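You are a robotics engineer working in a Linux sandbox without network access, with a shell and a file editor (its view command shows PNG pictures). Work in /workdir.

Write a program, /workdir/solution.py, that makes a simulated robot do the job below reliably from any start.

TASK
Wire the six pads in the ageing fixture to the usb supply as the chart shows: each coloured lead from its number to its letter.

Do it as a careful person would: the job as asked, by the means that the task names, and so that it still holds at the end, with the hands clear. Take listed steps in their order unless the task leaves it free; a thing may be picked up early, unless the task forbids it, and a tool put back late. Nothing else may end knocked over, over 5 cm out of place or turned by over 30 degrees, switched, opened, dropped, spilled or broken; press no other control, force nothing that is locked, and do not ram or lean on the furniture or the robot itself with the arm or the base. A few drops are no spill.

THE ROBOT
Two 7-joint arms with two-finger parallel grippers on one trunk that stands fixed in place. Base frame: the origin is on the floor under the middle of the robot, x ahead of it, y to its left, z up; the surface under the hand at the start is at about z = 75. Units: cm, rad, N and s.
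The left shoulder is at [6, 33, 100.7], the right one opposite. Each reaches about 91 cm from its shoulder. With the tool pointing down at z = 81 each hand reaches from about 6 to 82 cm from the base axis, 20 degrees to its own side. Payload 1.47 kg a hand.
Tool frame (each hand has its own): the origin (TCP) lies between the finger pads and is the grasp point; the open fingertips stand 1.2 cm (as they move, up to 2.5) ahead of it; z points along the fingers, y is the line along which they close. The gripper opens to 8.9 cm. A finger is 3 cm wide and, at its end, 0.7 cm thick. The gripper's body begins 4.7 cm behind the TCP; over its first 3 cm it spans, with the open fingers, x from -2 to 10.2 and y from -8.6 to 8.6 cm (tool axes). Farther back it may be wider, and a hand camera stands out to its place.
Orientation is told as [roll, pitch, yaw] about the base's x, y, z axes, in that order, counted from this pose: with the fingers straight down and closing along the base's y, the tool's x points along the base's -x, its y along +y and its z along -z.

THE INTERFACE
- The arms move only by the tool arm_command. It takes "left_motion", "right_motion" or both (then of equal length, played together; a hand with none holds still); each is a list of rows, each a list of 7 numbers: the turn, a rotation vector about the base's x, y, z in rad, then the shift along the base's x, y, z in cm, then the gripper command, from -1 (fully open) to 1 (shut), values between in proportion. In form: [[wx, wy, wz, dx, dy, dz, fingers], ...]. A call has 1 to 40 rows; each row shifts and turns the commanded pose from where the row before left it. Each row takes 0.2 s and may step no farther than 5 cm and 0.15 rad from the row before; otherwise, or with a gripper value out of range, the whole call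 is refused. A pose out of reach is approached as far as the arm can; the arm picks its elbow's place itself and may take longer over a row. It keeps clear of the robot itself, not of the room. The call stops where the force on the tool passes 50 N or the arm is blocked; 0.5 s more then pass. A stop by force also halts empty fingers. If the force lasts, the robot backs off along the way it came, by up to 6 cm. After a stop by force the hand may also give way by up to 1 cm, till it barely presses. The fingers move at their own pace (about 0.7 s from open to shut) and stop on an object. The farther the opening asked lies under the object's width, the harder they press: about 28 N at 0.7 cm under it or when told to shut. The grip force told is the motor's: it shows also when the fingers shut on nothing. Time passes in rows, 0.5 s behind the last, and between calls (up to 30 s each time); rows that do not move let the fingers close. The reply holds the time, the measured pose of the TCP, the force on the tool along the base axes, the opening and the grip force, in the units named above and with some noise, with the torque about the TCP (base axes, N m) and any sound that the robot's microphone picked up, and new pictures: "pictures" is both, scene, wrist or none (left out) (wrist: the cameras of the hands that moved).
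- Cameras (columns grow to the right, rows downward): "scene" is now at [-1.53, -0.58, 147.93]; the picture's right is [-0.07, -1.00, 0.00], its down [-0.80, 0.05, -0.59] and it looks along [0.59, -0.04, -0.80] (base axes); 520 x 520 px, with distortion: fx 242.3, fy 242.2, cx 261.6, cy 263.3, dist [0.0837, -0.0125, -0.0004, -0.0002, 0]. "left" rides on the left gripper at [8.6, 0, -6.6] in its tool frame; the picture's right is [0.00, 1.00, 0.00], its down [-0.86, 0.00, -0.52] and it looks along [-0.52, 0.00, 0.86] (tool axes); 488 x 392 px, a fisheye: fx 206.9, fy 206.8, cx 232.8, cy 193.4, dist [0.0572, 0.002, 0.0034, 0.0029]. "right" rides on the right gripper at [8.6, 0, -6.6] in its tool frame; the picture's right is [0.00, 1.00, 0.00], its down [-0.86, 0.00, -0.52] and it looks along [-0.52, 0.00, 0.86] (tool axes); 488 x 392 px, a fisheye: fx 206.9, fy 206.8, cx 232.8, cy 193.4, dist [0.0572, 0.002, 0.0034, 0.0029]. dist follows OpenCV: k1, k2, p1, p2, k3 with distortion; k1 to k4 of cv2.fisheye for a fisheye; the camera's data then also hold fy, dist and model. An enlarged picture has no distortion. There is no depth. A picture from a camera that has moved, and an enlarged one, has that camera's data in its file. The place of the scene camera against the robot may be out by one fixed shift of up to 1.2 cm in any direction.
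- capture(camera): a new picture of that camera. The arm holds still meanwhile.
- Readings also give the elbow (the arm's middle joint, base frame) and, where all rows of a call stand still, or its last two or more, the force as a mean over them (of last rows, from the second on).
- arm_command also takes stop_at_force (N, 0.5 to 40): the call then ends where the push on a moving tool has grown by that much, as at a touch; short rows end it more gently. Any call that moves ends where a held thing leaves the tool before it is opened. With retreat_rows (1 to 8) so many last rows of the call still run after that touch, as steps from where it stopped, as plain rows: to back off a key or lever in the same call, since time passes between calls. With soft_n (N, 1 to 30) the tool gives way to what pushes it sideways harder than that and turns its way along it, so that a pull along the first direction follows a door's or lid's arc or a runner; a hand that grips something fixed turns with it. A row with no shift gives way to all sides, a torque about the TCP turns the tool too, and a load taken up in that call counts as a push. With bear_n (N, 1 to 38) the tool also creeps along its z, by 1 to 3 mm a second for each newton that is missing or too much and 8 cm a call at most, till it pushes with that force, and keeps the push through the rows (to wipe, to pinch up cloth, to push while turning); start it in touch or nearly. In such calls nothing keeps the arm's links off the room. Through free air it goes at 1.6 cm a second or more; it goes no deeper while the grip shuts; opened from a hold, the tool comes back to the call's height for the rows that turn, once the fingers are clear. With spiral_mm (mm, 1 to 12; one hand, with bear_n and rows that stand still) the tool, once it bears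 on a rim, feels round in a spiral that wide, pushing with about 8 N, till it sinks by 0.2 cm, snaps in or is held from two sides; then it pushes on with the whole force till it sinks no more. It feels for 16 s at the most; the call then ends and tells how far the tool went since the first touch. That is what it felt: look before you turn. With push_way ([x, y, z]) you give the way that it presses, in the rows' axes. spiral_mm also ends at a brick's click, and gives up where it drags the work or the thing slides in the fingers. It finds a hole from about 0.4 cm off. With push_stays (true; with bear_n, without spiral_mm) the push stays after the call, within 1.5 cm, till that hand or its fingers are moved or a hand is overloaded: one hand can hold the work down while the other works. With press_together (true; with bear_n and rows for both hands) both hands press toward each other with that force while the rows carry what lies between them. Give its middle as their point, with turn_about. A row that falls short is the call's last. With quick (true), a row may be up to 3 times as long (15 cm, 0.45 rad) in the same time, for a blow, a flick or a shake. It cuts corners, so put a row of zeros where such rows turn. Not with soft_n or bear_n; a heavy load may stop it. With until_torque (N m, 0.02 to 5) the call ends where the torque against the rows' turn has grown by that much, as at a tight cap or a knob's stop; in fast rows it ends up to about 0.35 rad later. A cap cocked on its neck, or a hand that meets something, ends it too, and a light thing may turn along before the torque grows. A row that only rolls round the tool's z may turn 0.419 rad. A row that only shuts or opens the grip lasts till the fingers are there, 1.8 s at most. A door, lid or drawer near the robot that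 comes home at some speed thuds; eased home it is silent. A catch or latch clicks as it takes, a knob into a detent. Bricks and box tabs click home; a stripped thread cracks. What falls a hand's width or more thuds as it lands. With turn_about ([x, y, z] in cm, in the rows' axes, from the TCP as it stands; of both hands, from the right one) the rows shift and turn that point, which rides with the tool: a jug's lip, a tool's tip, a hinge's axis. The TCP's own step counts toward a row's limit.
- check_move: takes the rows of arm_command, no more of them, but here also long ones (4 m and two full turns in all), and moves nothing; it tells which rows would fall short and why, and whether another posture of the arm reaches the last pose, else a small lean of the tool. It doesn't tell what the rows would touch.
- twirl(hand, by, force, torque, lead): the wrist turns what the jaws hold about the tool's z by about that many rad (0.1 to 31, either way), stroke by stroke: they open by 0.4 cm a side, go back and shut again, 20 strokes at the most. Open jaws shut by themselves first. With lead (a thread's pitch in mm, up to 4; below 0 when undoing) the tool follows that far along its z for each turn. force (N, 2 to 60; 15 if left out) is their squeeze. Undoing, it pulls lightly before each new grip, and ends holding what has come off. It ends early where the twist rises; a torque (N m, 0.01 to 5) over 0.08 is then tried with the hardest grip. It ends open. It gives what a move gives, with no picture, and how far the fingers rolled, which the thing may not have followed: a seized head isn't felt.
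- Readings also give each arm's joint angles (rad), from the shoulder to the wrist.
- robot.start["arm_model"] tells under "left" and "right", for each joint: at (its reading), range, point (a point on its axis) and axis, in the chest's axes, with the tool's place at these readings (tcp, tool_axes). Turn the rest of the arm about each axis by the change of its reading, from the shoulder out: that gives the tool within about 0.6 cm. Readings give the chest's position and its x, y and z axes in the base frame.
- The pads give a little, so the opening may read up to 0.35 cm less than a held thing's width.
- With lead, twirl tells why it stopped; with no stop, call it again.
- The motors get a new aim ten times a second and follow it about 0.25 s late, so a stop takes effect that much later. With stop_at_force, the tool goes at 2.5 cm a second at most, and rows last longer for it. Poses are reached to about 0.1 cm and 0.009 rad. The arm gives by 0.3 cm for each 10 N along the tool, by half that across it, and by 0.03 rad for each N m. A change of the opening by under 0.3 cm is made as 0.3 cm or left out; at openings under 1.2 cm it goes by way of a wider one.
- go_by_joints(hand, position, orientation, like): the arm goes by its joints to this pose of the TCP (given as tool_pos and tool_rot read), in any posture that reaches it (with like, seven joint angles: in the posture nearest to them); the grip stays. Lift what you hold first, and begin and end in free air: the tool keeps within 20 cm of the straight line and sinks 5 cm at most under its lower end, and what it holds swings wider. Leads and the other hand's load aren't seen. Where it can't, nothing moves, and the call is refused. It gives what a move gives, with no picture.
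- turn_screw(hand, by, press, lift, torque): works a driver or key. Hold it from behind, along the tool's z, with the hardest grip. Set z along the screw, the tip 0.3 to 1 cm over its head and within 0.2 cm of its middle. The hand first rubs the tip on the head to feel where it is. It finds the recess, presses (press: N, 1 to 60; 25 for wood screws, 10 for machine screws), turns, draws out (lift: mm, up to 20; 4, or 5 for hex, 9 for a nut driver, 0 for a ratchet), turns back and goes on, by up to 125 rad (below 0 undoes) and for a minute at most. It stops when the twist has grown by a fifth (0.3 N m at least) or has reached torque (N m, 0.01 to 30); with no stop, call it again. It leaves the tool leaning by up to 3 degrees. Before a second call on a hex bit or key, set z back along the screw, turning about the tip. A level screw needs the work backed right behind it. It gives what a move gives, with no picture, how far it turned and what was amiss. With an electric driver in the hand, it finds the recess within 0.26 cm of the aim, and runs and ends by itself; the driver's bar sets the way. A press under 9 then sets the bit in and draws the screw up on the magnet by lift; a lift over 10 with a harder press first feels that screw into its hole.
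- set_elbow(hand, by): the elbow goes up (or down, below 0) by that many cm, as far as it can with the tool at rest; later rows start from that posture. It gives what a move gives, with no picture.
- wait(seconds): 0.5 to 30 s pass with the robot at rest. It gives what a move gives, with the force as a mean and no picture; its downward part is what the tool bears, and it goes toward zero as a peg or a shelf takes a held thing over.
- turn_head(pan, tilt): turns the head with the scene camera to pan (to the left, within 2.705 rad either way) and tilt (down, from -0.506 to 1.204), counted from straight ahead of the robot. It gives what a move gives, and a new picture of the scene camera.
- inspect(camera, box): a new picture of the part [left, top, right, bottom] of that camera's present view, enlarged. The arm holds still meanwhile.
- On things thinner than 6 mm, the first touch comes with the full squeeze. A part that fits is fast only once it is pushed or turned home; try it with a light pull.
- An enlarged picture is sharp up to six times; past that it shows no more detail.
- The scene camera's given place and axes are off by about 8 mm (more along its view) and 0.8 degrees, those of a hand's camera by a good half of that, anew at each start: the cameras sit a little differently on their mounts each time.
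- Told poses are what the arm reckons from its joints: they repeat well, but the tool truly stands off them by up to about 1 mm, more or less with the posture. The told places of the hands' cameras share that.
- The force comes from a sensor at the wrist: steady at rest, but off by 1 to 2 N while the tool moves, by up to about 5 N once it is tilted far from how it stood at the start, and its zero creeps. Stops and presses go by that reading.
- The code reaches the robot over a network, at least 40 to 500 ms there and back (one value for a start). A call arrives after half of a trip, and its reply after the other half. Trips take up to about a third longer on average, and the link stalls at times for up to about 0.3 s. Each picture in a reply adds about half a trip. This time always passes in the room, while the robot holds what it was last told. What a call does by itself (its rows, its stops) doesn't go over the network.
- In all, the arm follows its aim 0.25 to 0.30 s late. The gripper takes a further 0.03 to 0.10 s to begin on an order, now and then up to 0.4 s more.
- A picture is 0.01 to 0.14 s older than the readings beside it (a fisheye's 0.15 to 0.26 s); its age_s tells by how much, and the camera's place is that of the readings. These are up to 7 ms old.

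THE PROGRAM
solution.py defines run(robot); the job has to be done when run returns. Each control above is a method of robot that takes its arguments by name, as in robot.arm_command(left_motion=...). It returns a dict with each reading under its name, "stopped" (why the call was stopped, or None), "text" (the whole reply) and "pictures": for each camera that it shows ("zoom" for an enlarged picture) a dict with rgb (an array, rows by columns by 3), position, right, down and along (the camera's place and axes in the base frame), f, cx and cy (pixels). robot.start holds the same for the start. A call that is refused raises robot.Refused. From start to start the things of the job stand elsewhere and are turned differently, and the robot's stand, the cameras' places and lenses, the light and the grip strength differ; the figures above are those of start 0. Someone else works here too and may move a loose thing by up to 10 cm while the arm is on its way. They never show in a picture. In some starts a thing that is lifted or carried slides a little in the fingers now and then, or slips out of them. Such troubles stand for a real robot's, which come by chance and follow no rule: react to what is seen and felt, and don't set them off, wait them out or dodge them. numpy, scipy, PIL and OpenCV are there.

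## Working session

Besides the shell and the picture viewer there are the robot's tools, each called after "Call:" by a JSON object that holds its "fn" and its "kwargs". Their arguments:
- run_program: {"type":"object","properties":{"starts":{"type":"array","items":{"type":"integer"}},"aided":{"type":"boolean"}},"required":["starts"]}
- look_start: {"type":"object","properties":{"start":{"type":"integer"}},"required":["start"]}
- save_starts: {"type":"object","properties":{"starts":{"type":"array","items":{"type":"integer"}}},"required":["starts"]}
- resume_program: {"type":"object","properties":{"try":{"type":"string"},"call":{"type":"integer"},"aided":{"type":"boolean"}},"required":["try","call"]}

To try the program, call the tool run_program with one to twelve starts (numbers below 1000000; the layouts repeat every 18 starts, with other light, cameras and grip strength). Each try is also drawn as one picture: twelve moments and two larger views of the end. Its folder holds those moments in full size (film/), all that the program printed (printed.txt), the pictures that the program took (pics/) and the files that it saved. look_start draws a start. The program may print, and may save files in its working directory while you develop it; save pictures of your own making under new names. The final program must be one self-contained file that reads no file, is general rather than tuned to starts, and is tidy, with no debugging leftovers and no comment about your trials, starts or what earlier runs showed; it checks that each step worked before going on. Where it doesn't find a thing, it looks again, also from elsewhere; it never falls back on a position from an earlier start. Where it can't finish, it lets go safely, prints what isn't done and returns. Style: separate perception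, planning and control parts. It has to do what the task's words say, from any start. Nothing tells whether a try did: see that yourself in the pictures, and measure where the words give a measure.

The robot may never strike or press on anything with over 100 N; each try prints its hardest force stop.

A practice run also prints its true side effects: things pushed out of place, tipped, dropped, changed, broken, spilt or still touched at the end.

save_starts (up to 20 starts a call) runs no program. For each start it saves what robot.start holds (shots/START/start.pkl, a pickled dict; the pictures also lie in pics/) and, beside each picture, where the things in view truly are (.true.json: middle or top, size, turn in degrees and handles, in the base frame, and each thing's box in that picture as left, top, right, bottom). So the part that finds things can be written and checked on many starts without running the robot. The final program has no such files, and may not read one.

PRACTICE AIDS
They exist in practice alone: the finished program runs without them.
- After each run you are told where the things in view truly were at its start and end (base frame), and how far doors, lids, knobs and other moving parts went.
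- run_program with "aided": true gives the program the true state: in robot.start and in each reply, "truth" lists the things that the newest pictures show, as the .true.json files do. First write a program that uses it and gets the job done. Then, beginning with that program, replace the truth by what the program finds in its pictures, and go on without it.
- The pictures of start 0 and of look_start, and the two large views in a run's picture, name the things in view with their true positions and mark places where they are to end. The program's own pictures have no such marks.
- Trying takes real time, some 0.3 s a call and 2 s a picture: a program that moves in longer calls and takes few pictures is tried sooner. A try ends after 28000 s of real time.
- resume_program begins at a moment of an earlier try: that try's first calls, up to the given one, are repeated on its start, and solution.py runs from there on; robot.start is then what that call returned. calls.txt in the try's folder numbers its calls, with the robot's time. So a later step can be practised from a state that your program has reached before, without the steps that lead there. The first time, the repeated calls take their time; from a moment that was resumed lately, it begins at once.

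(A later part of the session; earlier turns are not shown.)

```bash
cd /workdir && cp -r src src_023 && cat src/10_camera.py src/20_bench.py src/25_calib.py
```

```text
"""Wires six pads to a USB supply as the chart on the bench shows.

Perception finds the socket rows, the chart and the plugs in the pictures.
Planning picks the next plug, the hand and the grip.  Control moves the arms.
Units: cm, rad, N; everything is in the robot's base frame unless noted.
"""
import re
from collections import defaultdict
from dataclasses import dataclass, replace
from itertools import combinations, permutations, product

import cv2
import numpy as np
from scipy import ndimage
from scipy.optimize import least_squares, linear_sum_assignment, minimize
from scipy.spatial.transform import Rotation

# =============================================================================
# Sizes of the parts and of the robot
# =============================================================================

TABLE_Z = 75.0
SOCKET_HEIGHT = 4.2       # middle of a socket over the table
SOCKET_PITCH = 4.5
LABEL_HEIGHT = 1.9        # middle of a label over its socket
BOX_WIDTH, BOX_DEPTH, BOX_HEIGHT = 28.0, 11.0, 8.0
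CORD = 0.36               # thickness of a lead
COLOURS = ("red", "orange", "yellow", "blue", "white", "black")

FINGERTIP = 2.55          # ahead of the TCP at small openings
FINGER_WIDTH, FINGER_THICKNESS = 3.0, 0.45
FULL_OPENING = 8.9
CAMERA_MOUNT = np.array([8.6, 0.0, -6.6])
SIDE = {"left": 1, "right": -1}
UP = np.array([0.0, 0.0, 1.0])


@dataclass(frozen=True)
class Kind:
    """Shape of a plug: its body, the metal tip ahead of it, the sleeve behind it."""
    name: str
    length: float
    width: float
    height: float
    tip_length: float
    tip_width: float
    tip_height: float
    sleeve: float = 0.8

    def is_gripped(self, opening):
        """Whether fingers at this opening may hold the body, and nothing else, at any roll."""
        return self.height - 0.14 < opening < np.hypot(self.width, self.height) + 0.08


WIDE = Kind("wide", 2.8, 1.6, 0.9, 1.05, 1.2, 0.45)
SMALL = Kind("small", 2.5, 1.3, 0.8, 0.7, 0.84, 0.26)


# =============================================================================
# Geometry
# =============================================================================

def heading(yaw):
    return np.array([np.cos(yaw), np.sin(yaw), 0.0])


def across(yaw):
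    """The level unit vector to the left of a heading."""
    return np.array([-np.sin(yaw), np.cos(yaw), 0.0])


def wrap(angle):
    return (angle + np.pi) % (2 * np.pi) - np.pi


def tool_axes(roll=0.0, pitch=0.0, yaw=0.0):
    """The tool's axes (columns) for an orientation as the robot tells it."""
    return Rotation.from_euler("xyz", [roll, pitch, yaw]).as_matrix() @ np.diag([-1.0, 1.0, -1.0])


class View:
    """A picture and its camera; error is the camera's (turn, shift) off its told pose."""

    def __init__(self, picture, error=np.zeros(6)):
        self.picture = picture
        self.rgb = picture["rgb"]
        u, _, vt = np.linalg.svd(np.array([picture[k] for k in ("right", "down", "along")], float))
        told = u @ vt
        self.axes = Rotation.from_rotvec(error[:3]).as_matrix().T @ told
        self.position = np.asarray(picture["position"], float) + error[3:] @ told
        self.focal = np.array([picture["f"], picture.get("fy", picture["f"])], float)
        self.centre = np.array([picture["cx"], picture["cy"]], float)
        self.model = picture.get("model")
        self.dist = np.asarray(picture.get("dist", ()), float)

    def _stretch(self, r2):
        """The lens's radial stretch."""
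        k = self.dist if self.model == "fisheye" else self.dist[[0, 1, 4]]
        return 1 + sum(c * r2 ** (i + 1) for i, c in enumerate(k))

    def project(self, points):
        c = (np.asarray(points, float) - self.position) @ self.axes.T
        if self.model == "fisheye":
            r = np.hypot(c[..., :1], c[..., 1:2]) + 1e-12
            xy = c[..., :2] / r * np.arctan2(r, c[..., 2:])
        else:
            xy = c[..., :2] / np.maximum(c[..., 2:], 1e-3)
        if self.model:
            xy = xy * self._stretch(np.minimum((xy ** 2).sum(-1, keepdims=True), 3.0))
        return xy * self.focal + self.centre

    def rays(self, pixels):
        seen = xy = (np.asarray(pixels, float) - self.centre) / self.focal
        for _ in range(15 if self.model else 0):
            xy = seen / self._stretch((xy ** 2).sum(-1, keepdims=True))
        r = np.hypot(xy[..., :1], xy[..., 1:]) + 1e-12
        angle = r if self.model == "fisheye" else np.arctan(r)
        return np.concatenate([xy / r * np.sin(angle), np.cos(angle)], -1) @ self.axes

    def on_plane(self, pixels, point, normal=UP):
        rays = self.rays(pixels)
        return self.position + rays * ((point - self.position) @ normal / (rays @ normal))[..., None]

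    def shows(self, points, margin=2):
        pixels = self.project(points)
        size = np.array(self.rgb.shape[1::-1])
        return ((pixels >= margin) & (pixels <= size - 1 - margin)).all(-1)

    def sample(self, points, image=None):
        """The picture (or an image laid out like it) at a 2-D array of points."""
        pixels = self.project(points).astype(np.float32)
        return cv2.remap(self.rgb if image is None else image, pixels[..., 0], pixels[..., 1],
                         cv2.INTER_LINEAR, borderMode=cv2.BORDER_REPLICATE)


def box_corners(centre, size):
    return np.array([centre + np.array(size) * [x, y, z] / 2 for x in (-1, 1) for y in (-1, 1) for z in (-1, 1)])


def patch(centre, right, down, width, height, step):
    """A grid of points on a plane, laid out like a picture."""
    u = np.arange(-width / 2 + step / 2, width / 2, step)
    v = np.arange(-height / 2 + step / 2, height / 2, step)
    return centre + u[None, :, None] * right + v[:, None, None] * down


# =============================================================================
# Perception: the socket rows and the chart
# =============================================================================

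@dataclass
class Panel:
    """A row of six sockets; yaw is the way in which a plug goes in."""
    centre: np.ndarray
    yaw: float

    def sockets(self):
        return self.centre + np.outer(2.5 - np.arange(6), across(self.yaw)) * SOCKET_PITCH

    def with_neighbours(self):
        """This row, and the two that it could be mistaken for: one socket to either side."""
        return [Panel(self.centre + n * SOCKET_PITCH * across(self.yaw), self.yaw) for n in (0, -1, 1)]

    def distance(self, points):
        """Level distance of points from the box."""
        d = np.asarray(points) - self.centre
        ahead = np.abs(d @ heading(self.yaw) - BOX_DEPTH / 2) - BOX_DEPTH / 2
        aside = np.abs(d @ across(self.yaw)) - BOX_WIDTH / 2
        return np.hypot(np.maximum(ahead, 0), np.maximum(aside, 0))


def grey(rgb):
    return rgb.astype(np.float32).mean(-1)


def ink(rgb, size):
    """How much darker than its ground each pixel is (0 to 1), for marks under size pixels."""
    level = cv2.GaussianBlur(grey(rgb), (0, 0), 0.5)
    ground = cv2.morphologyEx(cv2.GaussianBlur(level, (0, 0), 1.0), cv2.MORPH_CLOSE,
                              np.ones((size, size), np.uint8))
    return np.clip(1 - level / (ground + 1), 0, 1)


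def blobs(mask, least):
    """The pixels (column, row) of each connected part of a mask."""
    labels, _ = ndimage.label(mask, np.ones((3, 3)))
    found = []
    for i, where in enumerate(ndimage.find_objects(labels), 1):
        rows, columns = np.nonzero(labels[where] == i)
        if len(rows) >= least:
            found.append(np.column_stack([columns + where[1].start, rows + where[0].start]))
    return found


def find_panels(view):
    """The rows of six dark slots in a picture of the head camera, the widest slots first."""
    level = (TABLE_Z + SOCKET_HEIGHT) * UP
    size = int(view.focal[0] / 60) | 1
    darkness = ink(view.rgb, size)
    marks, widths = [], []
    for pixels in blobs(darkness > 0.25, 3):
        middle = view.on_plane(pixels.mean(0), level)
        ahead = (middle - view.position) * [1, 1, 0]
        if middle[0] < 0 or np.linalg.norm(ahead) > 130:
            continue
        on_face = view.on_plane(pixels, middle, np.array([1.0, 0.0, 0.0]))
        width, height = on_face[:, 1:].std(0) * 12 ** 0.5
        if 0.6 < width < 2.0 and height < min(0.75 * width, 1.1):
            marks.append(middle)
            widths.append(width)
    marks, widths, rows = np.array(marks), np.array(widths), []
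    for a, b in combinations(range(len(marks)), 2):
        span = (marks[a] - marks[b]) * np.sign(marks[a][1] - marks[b][1])
        yaw = np.arctan2(-span[0], span[1])
        if abs(np.linalg.norm(span) - 5 * SOCKET_PITCH) > 1.0 or abs(yaw) > 0.8:
            continue
        expected = np.linspace(marks[a], marks[b], 6)
        gaps = np.linalg.norm(expected[:, None] - marks, axis=-1)
        if gaps.min(1).max() < 0.35:
            members = gaps.argmin(1)
            rows.append((widths[members].mean(), Panel(marks[members].mean(0), yaw)))
    return [panel for _, panel in sorted(rows, key=lambda row: -row[0])]


def find_slots(view, panel, reach):
    """The pixels of the middles of the panel's slots, by socket, sought within reach (cm)."""
    step, found = 0.04, {}
    for index, socket in enumerate(panel.sockets()):
        points = patch(socket, -across(panel.yaw), -UP, 3.0 + 2 * reach, 1.6 + 2 * reach, step)
        sight = socket - view.position
        if not view.shows(socket, 8) or sight @ heading(panel.yaw) < 0.3 * np.linalg.norm(sight):
            continue
        level = cv2.GaussianBlur(grey(view.sample(points)), (0, 0), 1.0)
        ground = cv2.morphologyEx(level, cv2.MORPH_CLOSE, np.ones((31, 31), np.uint8))
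        darkness = 1 - level / (ground + 1)
        nearest = reach
        for cells in blobs(darkness > 0.4, 60):
            width, height = cells.std(0) * step * 12 ** 0.5
            filled = len(cells) * step ** 2 / (width * height + 1e-6)
            if not (0.75 < width < 1.6 and 0.2 < height < 0.8 and filled > 0.9):
                continue
            near = np.zeros(level.shape, np.uint8)
            near[cells[:, 1], cells[:, 0]] = 1
            weight = np.clip(darkness - 0.25, 0, 0.3) * cv2.dilate(near, np.ones((5, 5), np.uint8))
            middle = (points * weight[..., None]).sum((0, 1)) / weight.sum()
            if np.linalg.norm(middle - socket) < nearest:
                nearest, found[index] = np.linalg.norm(middle - socket), view.project(middle)
    return found


def find_again(view, panel):
    """The panel where this view has it, if that is a few cm from where it is thought to be."""
    shifts = sorted(product(range(-3, 4), repeat=2), key=np.linalg.norm)
    return max((Panel(panel.centre + [x, y, 0], panel.yaw) for x, y in shifts),
               key=lambda shifted: len(find_slots(view, shifted, 0.7)))


def glyph(darkness):
    """A printed sign, centred and scaled to a standard size, as a unit vector."""
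    moments = cv2.moments(darkness)
    x, y = moments["m10"] / moments["m00"], moments["m01"] / moments["m00"]
    sx, sy = np.sqrt(np.array([moments["mu20"], moments["mu02"]]) / moments["m00"]) / 7
    shape = cv2.warpAffine(darkness, np.array([[sx, 0, x - 16 * sx], [0, sy, y - 16 * sy]]), (33, 33),
                           flags=cv2.INTER_LINEAR | cv2.WARP_INVERSE_MAP)
    shape = cv2.GaussianBlur(shape, (0, 0), 1.5)
    shape -= shape.mean()
    return shape.ravel() / np.linalg.norm(shape)


def read_labels(view, panel):
    """The signs printed over the panel's sockets."""
    signs = []
    for socket in panel.sockets():
        points = patch(socket + LABEL_HEIGHT * UP, -across(panel.yaw), -UP, 2.8, 2.4, 0.04)
        level = grey(view.sample(points))
        darkness = 1 - level / np.percentile(level, 70)
        signs.append(glyph(np.clip(darkness / darkness.max() - 0.25, 0, 1).astype(np.float32)))
    return np.array(signs)


def name_colour(rgb, paper):
    """The name of a printed colour, seen beside white paper."""
    colour = np.float32(rgb / paper)
    hue, saturation, value = cv2.cvtColor(colour[None, None], cv2.COLOR_RGB2HSV)[0, 0]
    if value < 0.4:
        return "black"
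    if saturation < 0.3:
        return "white"
    hues = {"red": 0, "orange": 22, "yellow": 48, "blue": 220}
    return min(hues, key=lambda name: abs(wrap(np.radians(hue - hues[name]))))


def find_bars(rgb):
    """The left and right ends of the chart's strongly coloured bars, from the top."""
    hue, saturation, value = cv2.split(cv2.cvtColor(rgb, cv2.COLOR_RGB2HSV))
    coloured = np.uint8((saturation > 120) & (value > 50) & ((hue < 35) | (hue > 100)))
    bars = []
    for pixels in blobs(cv2.morphologyEx(coloured, cv2.MORPH_CLOSE, np.ones((1, 15), np.uint8)), 60):
        middle = pixels.mean(0)
        axis = np.linalg.svd(pixels - middle, full_matrices=False)[2][0]
        axis = axis * np.sign(axis[0])
        along, aside = (pixels - middle) @ axis, (pixels - middle) @ [-axis[1], axis[0]]
        length, thickness = np.ptp(along), np.ptp(aside) + 1
        if 5 < length / thickness < 16 and axis[0] > 0.85 and len(pixels) > 0.5 * length * thickness:
            bars.append((middle + along.min() * axis, middle + along.max() * axis))
    bars, stack = np.array(bars).reshape(-1, 2, 2), np.zeros((0, 2, 2))
    for bar in bars:
        span = bar[1] - bar[0]
        offsets = (bars - bar) @ np.array([span, [-span[1], span[0]]]).T / (span @ span)
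        alike = bars[(np.abs(offsets) < [0.2, 0.9]).all((1, 2))]
        if len(alike) > len(stack):
            stack = alike[np.argsort(alike[:, 0, 1])]
    return stack if len(stack) >= 3 else None


def read_chart(rgb):
    """Each colour's pair of signs (left, right of its bar), or None if the chart isn't clear."""
    bars = find_bars(rgb)
    if bars is None:
        return None
    unit, margin = 300, 150
    drop = unit * np.linalg.norm(bars[-1].mean(0) - bars[0].mean(0)) / np.linalg.norm(bars[:, 1] - bars[:, 0], axis=1).mean()
    top = unit - drop / 2
    corners = np.float32([[margin, top], [margin + unit, top], [margin, top + drop], [margin + unit, top + drop]])
    sheet = cv2.warpPerspective(rgb, cv2.getPerspectiveTransform(np.float32(bars[[0, -1]].reshape(4, 2)), corners),
                                (2 * unit, 2 * unit))
    darkness = ink(sheet, 31)
    columns = []
    for low, high in ((margin - 110, margin - 10), (margin + unit + 10, margin + unit + 110)):
        signs = []
        for pixels in blobs(darkness > 0.35, 60):
            (left, upper), (right, lower) = pixels.min(0), pixels.max(0)
            if low < left and right < high and 26 < lower - upper < 60 and right - left > 10:
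                cut = darkness[max(upper - 2, 0):lower + 3, left - 2:right + 3]
                signs.append(((upper + lower) // 2, glyph(np.clip(cut / cut.max() - 0.25, 0, 1))))
        columns.append([s for s in signs if sum(abs(s[0] - other[0]) < 15 for other in signs) == 1])
    chart = {}
    for row, number in columns[0]:
        for other_row, letter in columns[1]:
            if abs(row - other_row) < 10:
                line = sheet[row - 4:row + 5].astype(np.float32)
                paper = np.median(line[:, margin - 22:margin - 10], (0, 1))
                colour = name_colour(np.median(line[:, margin + 12:margin + 50], (0, 1)), paper)
                if colour in chart:
                    return None
                chart[colour] = (number, letter)
    return chart if len(chart) == 6 else None


def match_signs(signs, labels):
    """For each of the chart's signs the socket that bears it, or None if that is in doubt."""
    likeness = np.array(signs) @ labels.T
    _, order = linear_sum_assignment(-likeness)
    matched = likeness[:, order]
    own = np.diag(matched)
    lead = own[:, None] + own[None, :] - matched - matched.T + np.eye(len(own))
    return order if own.min() > 0.6 and lead.min() > 0.05 else None


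# =============================================================================
# Perception: where the cameras truly sit
# =============================================================================

def adjust(sightings, panels, errors, spread, free_panels):
    """Fits the cameras' errors (and the panels, if free) to the slots that were seen.

    sightings: (camera, picture, panel's index, {socket: pixel}); spread: how far
    off (rad, cm) a camera may be.  Returns the panels, the errors and the misfit in cm.
    """
    cameras = sorted({sighting[0] for sighting in sightings})
    known = np.array([[*panel.centre, panel.yaw] for panel in panels])

    def unpack(x):
        rows = known + free_panels * x[:known.size].reshape(known.shape)
        return ([Panel(row[:3], row[3]) for row in rows],
                {**errors, **dict(zip(cameras, x[known.size:].reshape(-1, 6)))})

    def misses(x):
        fitted, offsets = unpack(x)
        gaps = []
        for camera, picture, index, slots in sightings:
            view = View(picture, offsets[camera])
            sights = fitted[index].sockets()[list(slots)] - view.position
            gaps.append(np.cross(sights, view.rays(list(slots.values()))))
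        return np.concatenate(gaps)

    def residuals(x):
        fitted, offsets = unpack(x)
        priors = [offsets[camera] / np.repeat(spread, 3) for camera in cameras]
        heights = [(panel.centre[2] - TABLE_Z - SOCKET_HEIGHT) / 0.02 for panel in fitted]
        return np.concatenate([misses(x).ravel() / 0.04, *priors, heights, x[:known.size] / 3])

    start = np.concatenate([np.zeros(known.size), *(errors[camera] for camera in cameras)])
    x = least_squares(residuals, start, loss="soft_l1", f_scale=2.0, x_scale="jac").x
    return (*unpack(x), float(np.median(np.linalg.norm(misses(x), axis=1))))
```

```bash
cd /workdir && cat src/30_plugs.py src/35_held.py
```

```text
# =============================================================================
# Perception: the leads on the table
# =============================================================================

@dataclass
class Plug:
    """A loose plug: the middle of its body and the way its tip points."""
    colour: str
    kind: Kind
    centre: np.ndarray
    yaw: float
    on_edge: bool = False
    score: float = 0.0

    @property
    def end(self):
        return self.colour, self.kind

    @property
    def height(self):
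        return self.parts()[0][3]

    @property
    def fit(self):
        """The score for each cm^2 of the body: about 1.3 for a plug in plain view."""
        return self.score / (self.kind.length * self.kind.width)

    def parts(self):
        """Body, tip and sleeve, each as (middle along the plug, length, width, height)."""
        k, order = self.kind, -1 if self.on_edge else 1
        return ((0.0, k.length, *(k.width, k.height)[::order]),
                ((k.length + k.tip_length) / 2, k.tip_length, *(k.tip_width, k.tip_height)[::order]),
                (-k.length / 2 - k.sleeve, 2 * k.sleeve, 1.2 * CORD, 1.2 * CORD))


def ramp(values, middle, width):
    return np.clip((values - middle) / width + 0.5, 0, 1)


def is_mat(hue, saturation):
    return (hue > 140) & (hue < 200) & (saturation > 0.35)


def levelled(view):
    """The picture, with its exposure evened out by the green mat."""
    rgb = view.rgb.astype(np.float32) / 255
    hue, saturation, value = cv2.split(cv2.cvtColor(rgb, cv2.COLOR_RGB2HSV))
    mat = is_mat(hue, saturation) & (value > 0.15)
    return rgb * np.float32(0.6 / np.percentile(value[mat], 60) if mat.any() else 1)


def colour_shares(rgb):
    """How far each pixel shows each lead's colour, bare metal and the mat."""
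    hue, saturation, value = cv2.split(cv2.cvtColor(rgb, cv2.COLOR_RGB2HSV))
    lit, strong = ramp(saturation * value, 0.085, 0.04), ramp(saturation, 0.36, 0.16)
    bands = {"red": (-40, 12), "orange": (12, 36), "yellow": (36, 110), "mat": (110, 203), "blue": (203, 320)}
    hue = (hue + 40) % 360 - 40
    shares = {name: lit * strong * ((hue >= low) & (hue < high)) for name, (low, high) in bands.items()}
    neutral = 1 - lit * strong
    shares["white"] = neutral * ramp(value, 0.55, 0.15)
    shares["black"] = neutral * (1 - ramp(value, 0.38, 0.1))
    shares["metal"] = neutral - shares["white"] - shares["black"]
    return shares


class TableMap:
    """The table from above, out of pictures taken from one place; rows run along x."""

    def __init__(self, views, panels, centre, size, step):
        self.eye, self.step = views[0].position, step
        level = np.array([centre[0], centre[1], TABLE_Z + WIDE.height / 2])
        self.points = patch(level, across(0.0), heading(0.0), size[1], size[0], step)
        rgb = np.zeros(self.points.shape, np.float32)
        seen = np.zeros(rgb.shape[:2], bool)
        for view in views:
            inside = view.shows(self.points)
            rgb[inside] = view.sample(self.points, levelled(view))[inside]
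            seen |= inside
        self.rgb = rgb
        shares = colour_shares(rgb)
        span = int(4.5 / step) | 1
        mat = np.pad(np.uint8(shares["mat"] > 0.5), span)
        table = cv2.morphologyEx(mat, cv2.MORPH_CLOSE, np.ones((span, span), np.uint8))[span:-span, span:-span] > 0
        self.table = table & seen & ((self.points - panels[0].centre) @ heading(panels[0].yaw) < -0.3)
        self.shares = {name: np.float32(share * self.table) for name, share in shares.items()}

    def at(self, image, points):
        """An image laid out like the map, at the points."""
        cells = (np.asarray(points)[..., :2] - self.points[0, 0, :2]) / self.step
        return ndimage.map_coordinates(image, np.moveaxis(cells, -1, 0), order=1)

    def window(self, centre, radius):
        low, high = ((centre[:2] + side * radius - self.points[0, 0, :2]) / self.step for side in (-1, 1))
        return tuple(slice(max(int(a), 0), max(int(b) + 1, 0)) for a, b in zip(low, high))

    def outlines(self, plug, points, margin=0.0):
        """How far each of the plug's parts hides the points from the eye."""
        axes = np.array([heading(plug.yaw), across(plug.yaw)])
        sight = plug.centre - self.eye
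        slope = np.append(axes @ sight / -sight[2], 0.0)
        normal = np.array([-slope[1], slope[0]]) / (np.linalg.norm(slope) + 1e-9)
        u, v = np.moveaxis((points - plug.centre) @ axes.T, -1, 0)
        found = []
        for middle, length, width, height in plug.parts():
            outside = np.maximum.reduce([
                np.abs(u - middle) - (length + height * abs(slope[0])) / 2,
                np.abs(v) - (width + height * abs(slope[1])) / 2,
                np.abs((u - middle) * normal[0] + v * normal[1]) - np.abs(normal) @ [length, width] / 2])
            found.append(np.float32(1 - ramp(outside, margin, 2 * self.step)))
        return found[0], found[1] * (1 - found[0]), found[2] * (1 - found[0])

    def evidence(self, colour, where):
        """How much each cell of a window speaks for a plug's body, tip and sleeve."""
        own, mat = self.shares[colour][where], self.shares["mat"][where] + ~self.table[where]
        neutral = sum(self.shares[name][where] for name in ("white", "black", "metal"))
        if colour in ("white", "black"):
            return own - mat, 0.6 * (neutral - mat) - 0.3 * own, 1.5 * own - mat
        return own - mat - 0.5 * neutral, 0.6 * (neutral - mat) - 0.3 * own, 1.5 * own - mat

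    def cover(self, plug, colour):
        """The cm^2 of the plug's body on which a cord of that colour lies."""
        where = self.window(plug.centre, 3.0)
        return (self.outlines(plug, self.points[where], -0.2)[0] * self.shares[colour][where]).sum() * self.step ** 2

    def fit_plug(self, colour, kind, near):
        """The plug of that colour and kind that best fits the map near a point, flat or on its edge."""
        flat = self.fit_shape(Plug(colour, kind, near, 0.0))
        if flat.fit > 0.95:
            return flat
        on_edge = self.fit_shape(Plug(colour, kind, near, 0.0, True))
        return on_edge if on_edge.score > flat.score + 0.6 else flat

    def fit_shape(self, model):
        """The model plug, shifted and turned to where it fits the map best."""
        colour, near = model.colour, model.centre
        where = self.window(near, 4.6)
        points, evidence = self.points[where], self.evidence(colour, where)
        skip = max(int(0.15 / self.step), 1)
        coarse = [np.ascontiguousarray(layer[::skip, ::skip], np.float32) for layer in evidence]
        grid = patch(near, across(0.0), heading(0.0), 6.2, 6.2, self.step * skip)
        if np.any(np.less(coarse[0].shape, grid.shape[:2])):
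            return model
        guesses = []
        for yaw in np.radians(np.arange(0, 360, 10)):
            masks = self.outlines(replace(model, yaw=yaw), grid)
            scores = sum(cv2.matchTemplate(layer, mask, cv2.TM_CCORR) for layer, mask in zip(coarse, masks))
            row, column = np.unravel_index(scores.argmax(), scores.shape)
            guesses.append((scores.max(), *(points[row * skip, column * skip] + near - grid[0, 0])[:2], yaw))
        guess = np.array(max(guesses)[1:])

        def posed(x, score=0.0):
            centre = np.array([x[0], x[1], TABLE_Z + model.kind.height / 2])
            return replace(model, centre=centre, yaw=wrap(x[2]), score=score)

        close = sum(self.outlines(posed(guess), points, 0.5)) > 0
        points, evidence = points[close], [layer[close] for layer in evidence]

        def misfit(x):
            return -sum(mask @ layer for mask, layer in zip(self.outlines(posed(x), points), evidence)) * self.step ** 2

        result = minimize(misfit, guess, method="Nelder-Mead", options={
            "initial_simplex": np.vstack([guess, guess + 0.08 * np.eye(3)]), "xatol": 0.005, "fatol": 0.01})
        return posed(result.x, -result.fun)

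    def plugs(self, colour, kinds, least=0.5):
        """The loose plugs of a colour, one of each kind at the most."""
        thick = cv2.GaussianBlur(self.shares[colour], (0, 0), 0.55 / self.step)
        spots = []
        while kinds and len(spots) < len(kinds) + 4 and thick.max() > 0.4:
            near = self.points[np.unravel_index(thick.argmax(), thick.shape)]
            spots.append([self.fit_plug(colour, kind, near) for kind in kinds])
            where = self.window(near, 5.0)
            taken = self.outlines(max(spots[-1], key=lambda plug: plug.score), self.points[where], 0.5)[0]
            thick[where] *= (taken == 0) & (np.linalg.norm(self.points[where] - near, axis=-1) > 1.0)
        options = [[None] + [spot[i] for spot in spots if spot[i].fit > least] for i in range(len(kinds))]
        choices = [[plug for plug in choice if plug] for choice in product(*options)]
        return max((plugs for plugs in choices
                    if all(np.linalg.norm(a.centre - b.centre) > 1.2 for a, b in combinations(plugs, 2))),
                   key=lambda plugs: sum(plug.score for plug in plugs))

    def trace_cord(self, plug, length=12.0):
        """Points along the plug's cord, half a cm apart, each with the heading toward the plug."""
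        share = cv2.GaussianBlur(self.shares[plug.colour], (0, 0), 0.12 / self.step)
        point = plug.centre - (plug.kind.length / 2 + plug.kind.sleeve) * heading(plug.yaw)
        yaw, turns, path = plug.yaw, np.linspace(-0.5, 0.5, 21), []
        for _ in range(int(2 * length)):
            ways = np.array([heading(yaw + turn) for turn in turns])
            support = self.at(share, point - ways[:, None] * np.linspace(0.3, 1.5, 7)[:, None]).mean(1)
            best = np.argmax(support - 0.1 * np.abs(turns))
            if support[best] < 0.35:
                break
            point, yaw = point - 0.5 * ways[best], yaw + turns[best]
            path.append((point, yaw))
        return path


def bridged(share, gap):
    """The cords in a map, with straight breaks of up to gap cells filled in."""
    cords = cv2.morphologyEx(np.uint8(share > 0.5), cv2.MORPH_OPEN, np.ones((3, 3), np.uint8))
    half, filled = int(gap / 2), []
    for yaw in np.radians(np.arange(0, 180, 15)):
        line, end = np.zeros((2 * half + 1,) * 2, np.uint8), np.int32(half * heading(yaw)[:2])
        cv2.line(line, half + end, half - end, 1)
        filled.append(cv2.morphologyEx(cords, cv2.MORPH_CLOSE, line | line[::-1, ::-1]))
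    return np.max(filled, axis=0)


class Surroundings:
    """What lies on and round a plug and would be in the fingers' way."""

    def __init__(self, table, plug):
        self.table, self.plug = table, plug
        self.cord = table.trace_cord(plug)
        where = table.window(plug.centre, 17.0)
        points = table.points[where]
        own = sum(table.outlines(plug, points, 0.2))
        for point, _ in self.cord:
            near = table.window(point, 1.0)
            own[tuple(slice(a.start - b.start, a.stop - b.start) for a, b in zip(near, where))] += (
                np.linalg.norm(table.points[near][..., :2] - point[:2], axis=-1) < 0.45)
        self.clutter = np.float32(1 - table.shares["mat"])
        self.clutter[where] *= own < 0.5
        disc = cv2.getStructuringElement(cv2.MORPH_ELLIPSE, (int(0.75 / table.step) | 1,) * 2)
        self.bulk = cv2.morphologyEx(self.clutter, cv2.MORPH_OPEN, disc)
        self.cover = np.zeros_like(self.clutter)
        where = table.window(plug.centre, 5.0)
        hidden = bridged(table.shares[plug.colour][where] * self.clutter[where], 4.0 / table.step)
        others = sum(table.shares[name][where] for name in COLOURS if name != plug.colour)
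        self.cover[where] = table.outlines(plug, table.points[where], -0.2)[0] * np.maximum(others, hidden)
        self.clutter += self.cover

    def crossings(self):
        """Whether a cord lies on the plug's body, and whether one lies on or right by its tip."""
        plug, kind = self.plug, self.plug.kind
        end = plug.centre + (kind.length / 2 + kind.tip_length / 2) * heading(plug.yaw)
        return (self.areas(plug.centre, plug.yaw, kind.length, kind.width)[2] > 0.1,
                self.areas(end, plug.yaw, kind.tip_length, kind.width + 1.5)[0] > 0.25)

    def areas(self, centre, yaw, length, width):
        """The cm^2 of cords, of thicker things, and of cords on top of the plug, in a rectangle."""
        points = patch(centre, heading(yaw), across(yaw), length, width, 0.1)
        return [0.01 * self.table.at(layer, points).sum() for layer in (self.clutter, self.bulk, self.cover)]


# =============================================================================
# Perception: a plug between the fingers
# =============================================================================

def span_across(kind, roll):
    """The opening of fingers that hold a plug which is rolled that far about its length."""
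    return kind.width * np.abs(np.cos(roll)) + kind.height * np.abs(np.sin(roll))


def edge_field(rgb):
    """Edges as complex numbers: their strength (0 to 1) at twice the angle of their normal."""
    level = cv2.GaussianBlur(np.sqrt(rgb.astype(np.float32) / 255), (0, 0), 1.2)
    slopes = np.gradient(level, axis=1) + 1j * np.gradient(level, axis=0)
    field = (slopes ** 2).mean(-1)
    field = ndimage.gaussian_filter(field / (np.abs(field) + 0.012 ** 2), 1.5)
    return [np.float32(field.real), np.float32(field.imag)]


def cross_edges(middle, size, eye):
    """The edges round a box's two ends that an eye sees; the box lies along x."""
    for end, axis, side in product((-1, 1), (1, 2), (-1, 1)):
        corner = np.array([end, 0.0, 0.0]) + side * np.eye(3)[axis]
        if np.any(corner * (eye - middle) > np.array(size) / 2):
            yield [middle + (corner + way * np.eye(3)[3 - axis]) * size / 2 for way in (-1, 1)]


def held_roll(view, pose, held, opening):
    """How far a held plug is rolled about its length against the tool."""
    kind, flipped = held.plug.kind, held.flipped
    axes, step = pose.axes(), 0.03
    middle = pose.position + axes @ held.centre
    sight = (middle - view.position) / np.linalg.norm(middle - view.position)
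    frame = np.array([axes[:, 1], np.cross(sight, axes[:, 1])])
    field = edge_field(view.sample(patch(middle, *frame, 78 * step, 210 * step, step)))
    body = np.array([kind.length, kind.width, kind.height]) - 0.1
    tip = np.array([-(kind.length + kind.tip_length) / 2, 0, 0]), (kind.tip_length, kind.tip_width, kind.tip_height)

    def fit(roll):
        turn = axes @ Rotation.from_euler("zx", [np.pi * flipped, roll]).as_matrix()
        eye, model = (view.position - middle) @ turn, np.zeros((160, 70, 2), np.float32)

        def cells(points):
            seen = view.on_plane(view.project(middle + np.array(points) @ turn.T), middle, sight)
            return np.int32(16 * ((seen - middle) @ frame.T / step + [34.5, 79.5]))

        for part in [tip, (np.zeros(3), body)][::-1 if flipped else 1]:
            cv2.fillConvexPoly(model, cv2.convexHull(cells(box_corners(*part))), (0, 0), shift=4)
            for start, end in map(cells, cross_edges(*part, eye)):
                angle = 2 * np.arctan2(*(end - start)[::-1])
                weight = -1 / max(abs(np.cos(angle / 2)), abs(np.sin(angle / 2)))
                cv2.line(model, start, end, (weight * np.cos(angle), weight * np.sin(angle)), shift=4)
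        scores = sum(cv2.matchTemplate(field[k], model[..., k].copy(), cv2.TM_CCORR) for k in (0, 1))
        if DRAW is not None: DRAW[roll] = (model, np.unravel_index(scores.argmax(), scores.shape), view.sample(patch(middle, *frame, 78 * step, 210 * step, step)), scores.max() * step) #DBG
        return scores.max() * step - 0.3 * np.abs(model).max(-1).sum() * step - ((span_across(kind, roll) + 0.025 - opening) / 0.1) ** 2

    sizes = np.radians(np.arange(0, 53, 2) if opening > kind.width else np.arange(52, 91, 2))
    return max((*sizes, *-sizes), key=fit)
DRAW = None #DBG
```

```bash
cd /workdir && cat src/40_plan.py
```

```text
# =============================================================================
# Planning
# =============================================================================

REACH = (30.0, 70.0)       # of the wrist from the shoulder, seen from above
LEAD_SPAN = 40.0           # how far a plug may be laid from its seated twin
CARRY_Z = 84.0
OVERHANG = 0.6             # of a plug's body past the fingers, in the best grip
BITE = 0.7                 # of a plug's body in the fingers that pass it to the other hand
ROOM = 6.6                 # from a box, for an upright grip on a plug that lies along it
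OUTER = 20.0               # from the boxes, where a lead may hang over the table's edge
SEAT, PASS, MOVE = "seat", "pass", "move"       # what a plug is taken for
OTHER = {"left": "right", "right": "left"}


@dataclass(frozen=True)
class Pose:
    """A place of the TCP; yaw counts on past a full turn, as the wrist winds."""
    position: np.ndarray
    yaw: float
    pitch: float = 0.0
    roll: float = 0.0

    def vector(self):
        return np.array([*self.position, self.roll, self.pitch, self.yaw])

    def axes(self):
        return tool_axes(self.roll, self.pitch, self.yaw)

    def shifted(self, shift):
        return replace(self, position=self.position + shift)

    def withdrawn(self, distance):
        return self.shifted(-distance * self.axes()[:, 2])

    def offset(self, points):
        """How far points lie ahead of this pose, to its left and over it."""
        return (points - self.position) @ np.array([heading(self.yaw), across(self.yaw), UP]).T


@dataclass
class Grip:
    """A way to take hold of a lead.

    The fingers come down at entry from the pose and slide to it, which pushes
    other cords off the plug; the escape draws the plug out from under them.
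    """
    plug: Plug
    hand: str
    pose: Pose
    on_cord: bool
    opening: float
    entry: np.ndarray
    escape: np.ndarray
    purpose: str
    cost: float
    landing: Pose = None
    only_to_move: bool = False

    def hover(self):
        """The pose from which the fingers go down, with their tips just over the lead."""
        return self.pose.shifted(self.entry).withdrawn(0.6 if self.on_cord else self.plug.height)


@dataclass
class Held:
    """A plug between the fingers: its middle in the tool frame, and its roll against the tool."""
    plug: Plug
    centre: np.ndarray
    flipped: bool
    roll: float = 0.0


@dataclass
class Sweep:
    """A push along the table with the shut fingers."""
    plug: Plug
    hand: str
    pose: Pose
    way: np.ndarray
    cost: float


def bearing(hand, position):
    """The heading from a hand's shoulder to a position."""
    return np.arctan2(position[1] - 33.0 * SIDE[hand], position[0] - 6.0)


def wound(hand, position, yaw):
    """The yaw, give or take full turns, that lies in the wrist's range."""
    first = bearing(hand, position) - 0.15 * SIDE[hand]
    return first + SIDE[hand] * (SIDE[hand] * (yaw - first) % (2 * np.pi))


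def stretch(hand, position):
    """How far a position is from a hand's shoulder, seen from above."""
    return np.hypot(position[0] - 6.0, position[1] - 33.0 * SIDE[hand])


def in_reach(hand, pose):
    return all(REACH[0] < stretch(hand, part.position) < REACH[1] for part in (pose, pose.withdrawn(25.0)))


def gripper_hull():
    """Points on the nearly shut gripper and its camera, in the tool frame."""
    heights = np.arange(0, 14, 0.2)
    widths = np.interp(heights, [0, 1.8, 1.9, 4.5, 6.0, 6.4, 6.85, 7.2], [1.6, 1.75, 2.25, 2.65, 3.7, 4.35, 5.5, 6.1])
    return np.array([(x, side * min(width, 3.0 if x > 3 else width), FINGERTIP - height)
                     for height, width in zip(heights, widths) for side in (-1, 0, 1)
                     for x in ((-1.5, 0, 1.5) if height < 7.2 else (-2.0, 2.5, 5.4) if height < 8.4 else (-2.0, 2.5, 10.2))])


HULL = gripper_hull()


class Bench:
    """The two boxes, the socket for each plug, and which plugs are seated or lie on their edge."""

    def __init__(self, panels, wiring):
        self.panels, self.wiring, self.seated, self.rolled = panels, wiring, set(), set()
        self.forward = heading(panels[0].yaw)

    def socket(self, colour, kind):
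        panel = self.panels[kind is SMALL]
        return Pose(panel.sockets()[self.wiring[colour, kind]], panel.yaw)

    def purpose(self, plug):
        """A plug on its edge has to be passed from hand to hand to be held by its sides."""
        return PASS if plug.end in self.rolled else SEAT

    def hands_for(self, plug):
        """The hands that can start a plug on the way to its socket."""
        place = self.socket(*plug.end).position - 1.5 * self.forward
        nearest = min(SIDE, key=lambda hand: stretch(hand, place))
        if self.purpose(plug) == PASS:
            return [OTHER[nearest]]
        return [hand for hand in SIDE if hand == nearest or stretch(hand, place) < REACH[1]]

    def loose_kinds(self, colour):
        return [kind for kind in (WIDE, SMALL) if (colour, kind) not in self.seated]

    def gap(self, point):
        return min(panel.distance(point) for panel in self.panels)

    def may_drag(self, plug, way):
        """Whether a plug may go that way: a lead that is loose at both ends could slide off the table."""
        return len(self.loose_kinds(plug.colour)) < 2 or self.gap(plug.centre + way) < OUTER or way @ self.forward > -0.5

    def clears_plugs(self, pose):
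        """Whether the gripper keeps off the seated plugs."""
        points = pose.position + HULL @ pose.axes().T
        return not any((np.abs(self.socket(*end).offset(points) + [2, 0, 0]) < [2, 1.0, 0.7]).all(1).any()
                       for end in self.seated)

    def is_clear(self, pose, margin=0.2):
        """Whether the gripper keeps off the boxes, the seated plugs and what stands behind the faces."""
        points = pose.position + HULL @ pose.axes().T
        for panel in self.panels:
            low = points[:, 2] < TABLE_Z + BOX_HEIGHT + margin / 4
            behind = (points - panel.centre) @ heading(panel.yaw) > 3.0
            if np.any((panel.distance(points) < margin) & (low | behind)):
                return False
        return self.clears_plugs(pose)

    def shade(self, end, point):
        """How much a seated plug and the start of its cord would be in the way to a point (0 to 1)."""
        ahead, aside, _ = self.socket(*end).offset(point)
        return float((0.6 * ramp(ahead, -7, 2) + 0.4 * ramp(ahead, -11, 4)) * (1 - ramp(abs(aside), 3.5, 2)))

    def burial(self, colour, point):
        """How likely a lead is to hang across a point once both its plugs are seated."""
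        first, second = (self.socket(colour, kind) for kind in (WIDE, SMALL))
        ahead, aside, _ = first.shifted((second.position - first.position) / 2).offset(point)
        span = np.linalg.norm(second.position - first.position)
        sag = 0.6 * (52 - span) * max(1 - (2 * aside / span) ** 2, 0) ** 0.7
        spread = 2 + 0.25 * sag
        return (sag > 0) * 2 / spread * np.exp(-0.5 * ((ahead + 4 + sag) / spread) ** 2)


def holding_pose(hand, point, yaw, opening, lean, height):
    """The pose that has the point between the fingertips, the lower one at a height over the table."""
    axis = tool_axes(lean, 0.0, yaw)[:, 2]
    z = TABLE_Z + height + FINGERTIP * np.cos(lean) + (opening / 2 + FINGER_THICKNESS) * abs(np.sin(lean))
    position = point + axis * (z - point[2]) / axis[2]
    return Pose(position, wound(hand, position, yaw), 0.0, lean)


def footing(around, point, yaw, opening):
    """How badly fingers of this opening would be hindered in coming down round a point."""
    return np.dot([1.0, 12.0, 4.0], around.areas(point, yaw, FINGER_WIDTH + 0.5, opening + 1.65))


def repeats(pose, earlier):
    """How many of the earlier poses were at about this place."""
    return sum(np.linalg.norm(other.position - pose.position) < 0.8 for other in earlier if other)


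def body_grips(around, bench, hands, purpose):
    """The grips on a plug's body; those that don't serve the purpose can still move it."""
    plug, kind, ahead = around.plug, around.plug.kind, heading(around.plug.yaw)
    narrow, roomy = kind.width + 0.65, kind.width + 1.2
    on_body, on_tip = around.crossings()
    for overhang in (OVERHANG, 0.9, 1.15, 1.5, 1.85, -0.1, -0.7, -1.3, -1.9, BITE - FINGER_WIDTH):
        point = plug.centre + (kind.length / 2 - overhang - FINGER_WIDTH / 2) * ahead + 0.1 * UP
        slides = (0.0, 1.0, -1.0, 2.0, -2.0, 3.0, 4.0, 5.0)[:8 if overhang > 0 else 1]
        hindrances = [footing(around, point + slide * ahead, plug.yaw, narrow) for slide in slides]
        free = footing(around, point, plug.yaw, roomy) < 0.1
        for hand, flip in product(hands, (0.0, np.pi)):
            poses = (holding_pose(hand, point, plug.yaw + flip, narrow, lean, 0.15 * (lean == 0))
                     for lean in (0.0, 0.09, -0.09, 0.17, -0.17))
            pose = next((pose for pose in poses if bench.is_clear(pose)), None)
            if pose is None or not in_reach(hand, pose):
                continue
            serves = hand in bench.hands_for(plug) and {
                SEAT: not flip and OVERHANG <= overhang <= kind.length - 1.3,
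                PASS: flip and not pose.roll and overhang == BITE - FINGER_WIDTH, MOVE: False}[purpose]
            cost = (0.0 if serves and purpose == PASS else abs(overhang - OVERHANG)) + 5 * (not serves)
            cost += 0.5 * bool(flip) + 4 * abs(pose.roll) + 0.3 * hindrances[0]
            for slide, hindrance in zip(slides, hindrances):
                escape = -2.5 * np.sign(overhang) * (on_tip or on_body and slide <= 0) * ahead
                yield Grip(plug, hand, pose, False, roomy if free and not (pose.roll or slide) else narrow,
                           slide * ahead, escape, purpose if serves else MOVE, cost + hindrance + 0.15 * abs(slide))


def cord_grips(around, bench, hands):
    """The grips on a plug's cord by which the plug can be dragged off."""
    plug, opening = around.plug, CORD + 1.1
    for (front, _), (point, _), (back, _) in zip(around.cord[1::2], around.cord[3::2], around.cord[5::2]):
        yaw, away = np.arctan2(*(front - back)[1::-1]), (point - plug.centre) * [1, 1, 0]
        cost = 9 + 0.2 * np.linalg.norm(away) + 3 * footing(around, point, yaw, opening)
        for hand, flip in product(hands, (0.0, np.pi)):
            pose = holding_pose(hand, point, yaw + flip, opening, 0.0, 0.0)
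            ways = 6.0 * np.array([away / np.linalg.norm(away), -bench.forward, bench.forward])
            escapes = [way for way in ways if bench.may_drag(plug, way)
                       and in_reach(hand, pose.shifted(way)) and bench.is_clear(pose.shifted(way))]
            if escapes and in_reach(hand, pose):
                yield Grip(plug, hand, pose, True, opening, np.zeros(3), escapes[0], MOVE, cost)


def plan_grip(around, bench, hands, tries, purpose):
    """The best grip on a plug, or None; what has failed where the plug now lies counts against."""
    failed = [earlier for earlier in tries if isinstance(earlier, Grip)
              and np.linalg.norm(earlier.plug.centre - around.plug.centre) < 1.0]
    grips = [*body_grips(around, bench, hands, purpose), *cord_grips(around, bench, hands)]
    for grip in grips:
        alike = [earlier.hover() for earlier in failed if earlier.on_cord == grip.on_cord]
        grip.cost += (0.1 * abs(grip.pose.yaw) + 1.5 * len(alike) + 2 * repeats(grip.hover(), alike)
                      + 0.15 * sum(earlier.hand == grip.hand for earlier in tries[1:]))
    for grip in sorted(grips, key=lambda grip: grip.cost):
        if bench.is_clear(grip.pose.shifted(grip.entry)):
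            freed = grip.pose.shifted(grip.escape + 0.3 * UP)
            can_escape = in_reach(grip.hand, freed) and bench.is_clear(freed) and bench.may_drag(grip.plug, grip.escape)
            return replace(grip, escape=grip.escape * can_escape)
    return None


def plan_landing(around, grip, bench, tries):
    """Where the fingers come down shut, if other cords lie so near that open ones might take them in."""
    def clutter(pose, width):
        tips = pose.withdrawn(-FINGERTIP).position + 0.2 * heading(pose.yaw)
        return around.areas(tips, pose.yaw, FINGER_WIDTH + 0.8, width)[0]

    hover, options = grip.hover(), []
    if clutter(hover, grip.opening + 1.75) < 0.15:
        return None
    for radius, turn in ((0.0, 0.0), *product((1.0, 2.0, 3.0, 4.0), np.radians(np.arange(0, 360, 30)))):
        pose = hover.shifted(radius * heading(hover.yaw + turn))
        if not radius or in_reach(grip.hand, pose) and bench.is_clear(pose):
            used = repeats(pose, [earlier.landing for earlier in tries if isinstance(earlier, Grip)])
            options.append((clutter(pose, 1.7) + 0.12 * radius + 0.5 * used, pose))
    return min(options, key=lambda option: option[0])[1]


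def plan_handover(hand, held, bench):
    """The pose in which a hand offers a plug that it has by the front, and the other hand's pose and hold."""
    plug, side, yaw = held.plug, SIDE[hand], bench.panels[0].yaw
    place = (bench.socket(plug.colour, WIDE).position + bench.socket(plug.colour, SMALL).position) / 2
    place = np.array([place[0] - 18.0, np.clip(place[1], -8.0, 8.0), TABLE_Z + 15.0])
    between_hands = np.clip((side * held.roll - np.pi / 4) % np.pi + np.pi / 4, np.pi / 2, np.pi)
    offer, take = (Pose(place, yaw + turn, 0.0, side * between_hands / 2) for turn in (side * np.pi, 0.0))
    taken = Held(plug, np.array([plug.kind.length / 2 - BITE - 0.4 - FINGER_WIDTH / 2, 0.0, 2.0]), False)
    return offer.shifted(-offer.axes() @ held.centre), take.shifted(-take.axes() @ taken.centre), taken


def plan_sweep(plug, bench, tries):
    """A sweep that brings a plug out from close by a box, or None."""
    sweeps = []
    for back, hand, side in product((0.3, 1.5, 3.0), SIDE, (-1, 1)):
        point = plug.centre * [1, 1, 0] - back * heading(plug.yaw) + TABLE_Z * UP
        gap = bench.gap(point)
        start = max(gap - 2.6, 0.85)
        pose = holding_pose(hand, point + (gap - start) * bench.forward, bench.panels[0].yaw + side * np.pi / 2,
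                            0.0, -0.5 * side, 0.0)
        if in_reach(hand, pose) and bench.clears_plugs(pose):
            cost = 0.3 * back + 0.1 * abs(pose.yaw) + 3 * repeats(pose, [earlier.pose for earlier in tries])
            sweeps.append(Sweep(plug, hand, pose, (start - ROOM + 1.2) * bench.forward, cost))
    return min(sweeps, key=lambda sweep: sweep.cost, default=None)


def plan_order(table, plugs, bench, tries):
    """The loose plugs by lead, in the order that leaves the fewest of them covered."""
    leads = defaultdict(list)
    for plug in plugs:
        leads[plug.colour].append(plug)

    def harm(first, second):
        covered = sum(5 * max(bench.shade(plug.end, other.centre) for plug in leads[first])
                      + 3 * bench.burial(first, other.centre) for other in leads[second])
        return (covered + sum(5 * min(table.cover(plug, second) / 0.3, 1) for plug in leads[first])
                + 0.05 * bench.gap(leads[first][0].centre) + 20 * (len(bench.loose_kinds(second)) < 2)
                + 8 * max(max(len(tries[plug.end]) for plug in leads[first]) - 5, 0))

    harms = {pair: harm(*pair) for pair in permutations(leads, 2)}
    order = min(permutations(leads), key=lambda order: sum(harms[pair] for pair in combinations(order, 2)))
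    return [leads[colour] for colour in order]


def plan_next(table, plugs, bench, tries):
    """The grip or sweep to go for next, or None."""
    def grip_on(plug, purpose=None):
        return plan_grip(Surroundings(table, plug), bench, SIDE, tries[plug.end], purpose or bench.purpose(plug))

    def move_first(in_the_way):
        """A grip that moves one of these plugs aside, or None."""
        grips = (grip_on(plug, MOVE) for plug in in_the_way if len(tries[plug.end]) < 3)
        return next((replace(grip, only_to_move=True) for grip in grips if grip), None)

    def first_cost(grip, lead):
        socket, cost = bench.socket(*grip.plug.end), 0.3 * grip.cost
        for twin in lead:
            if twin is not grip.plug:
                cost += (0.4 * max(np.linalg.norm(twin.centre - socket.position) - 28, 0)
                         + 1.5 * (bench.gap(twin.centre) < bench.gap(grip.plug.centre))
                         + 8 * bench.shade(grip.plug.end, twin.centre))
        return cost

    for plug in sorted(plugs, key=lambda plug: bench.gap(plug.centre)):
        if bench.gap(plug.centre) < ROOM and len(tries[plug.end]) < 8:
            grip, sweep = grip_on(plug), plan_sweep(plug, bench, tries[plug.end])
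            if sweep and (grip is None or grip.on_cord):
                return move_first(other for other in plugs if other is not plug
                                  and np.linalg.norm(other.centre - plug.centre - sweep.way) < 4.0) or sweep
            if grip and grip.purpose == MOVE:
                return replace(grip, only_to_move=True)
    leads = plan_order(table, plugs, bench, tries)
    shaded = move_first(other for first, second in combinations(leads, 2) for other in second
                        if any(bench.shade(plug.end, other.centre) > 0.75 for plug in first))
    if shaded:
        return shaded
    for lead in leads:
        grips = [grip for grip in map(grip_on, lead) if grip]
        if grips:
            return min(grips, key=lambda grip: first_cost(grip, lead))
    return None


def look_pose(grip, bench):
    """A pose from which the hand's camera looks steeply down on the plug."""
    centre = grip.plug.centre * [1, 1, 0] + (TABLE_Z + 11.8) * UP
    for ahead, back in ((4, 0), (2, 0), (0, 0), (2, 3), (0, 3), (0, 6)):
        pose = Pose(centre + ahead * heading(grip.pose.yaw) - back * bench.forward, grip.pose.yaw)
        if in_reach(grip.hand, pose) and bench.is_clear(pose, 0.8):
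            return pose
    return grip.pose.withdrawn(9.0)


def search_poses(bench):
    """Hands and poses for a look along the table from either side."""
    middle = (bench.panels[0].centre + bench.panels[1].centre) / 2
    for aside, hand in product((0.0, 22.0), SIDE):
        position = (middle - 14.0 * bench.forward) * [1, 1, 0] + [0, SIDE[hand] * aside, TABLE_Z + 17.0]
        yield hand, Pose(position, SIDE[hand] * np.pi / 2)


def plan_laying(hand, pose, held, table, bench):
    """The pose that lays a held plug on a free spot from which it can go to its socket, or None."""
    plug, yaw, options = held.plug, pose.yaw + np.pi * held.flipped, []
    here = (pose.position + pose.axes() @ held.centre) * [1, 1, 0] + plug.centre[2] * UP
    target, twin = bench.socket(*plug.end), (plug.colour, SMALL if plug.kind is WIDE else WIDE)
    clutter = cv2.GaussianBlur(np.float32(1 - table.shares["mat"]), (0, 0), 0.6 / table.step)
    footprint = patch(-1.2 * heading(yaw), heading(yaw), across(yaw), 9.0, 5.0, 0.5)
    others = sum(table.shares[colour] for colour in COLOURS if colour not in (plug.colour, "black"))
    inside = ndimage.distance_transform_edt(np.pad(table.table, 1))[1:-1, 1:-1] * table.step
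    for spot in patch(here, heading(0.0), across(0.0), 61, 61, 1.0).reshape(-1, 3):
        shift = spot - here
        if (np.linalg.norm(spot - plug.centre) < 5 or table.at(inside, spot[None])[0] < 7 or bench.gap(spot) < ROOM + 3.5
                or not bench.may_drag(plug, spot - plug.centre)
                or twin in bench.seated and np.linalg.norm(spot - bench.socket(*twin).position) > LEAD_SPAN):
            continue
        crossed = table.at(others, np.linspace(here, spot, 60)).mean() / CORD
        cost = (30 * table.at(clutter, spot + footprint).mean() + (0.15 + 0.6 * crossed) * np.linalg.norm(shift)
                + 0.1 * max(-shift @ heading(yaw), 0) + 0.03 * np.linalg.norm(spot - target.position))
        options.append((cost, spot))
    for _, spot in sorted(options, key=lambda option: option[0]):
        goal = holding_pose(hand, spot + held.centre[0] * heading(pose.yaw), pose.yaw, 0.0, 0.0, 0.0)
        if (abs(goal.yaw - pose.yaw) < 1 and in_reach(hand, goal) and bench.is_clear(goal, 1.0)
                and any(all(stretch(fetcher, spot + [0, y, 0]) < REACH[1] for y in (-4, 4))
                        for fetcher in bench.hands_for(plug))):
            return goal
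    return None


def carry_path(start, goal, bench):
    """Poses at carrying height from start to over the goal; the turn is made well off the boxes."""
    def raised(pose, distance):
        position = pose.position * [1, 1, 0] + CARRY_Z * UP
        beyond = (position - bench.panels[0].centre) @ bench.forward + distance
        return Pose(position - max(beyond, 0) * bench.forward, pose.yaw)

    distance = 11.0 if abs(start.yaw - goal.yaw) > 2.2 else 7.0
    return [raised(start, distance), replace(raised(goal, distance), roll=goal.roll),
            replace(raised(goal, 0.0), roll=goal.roll)]
```

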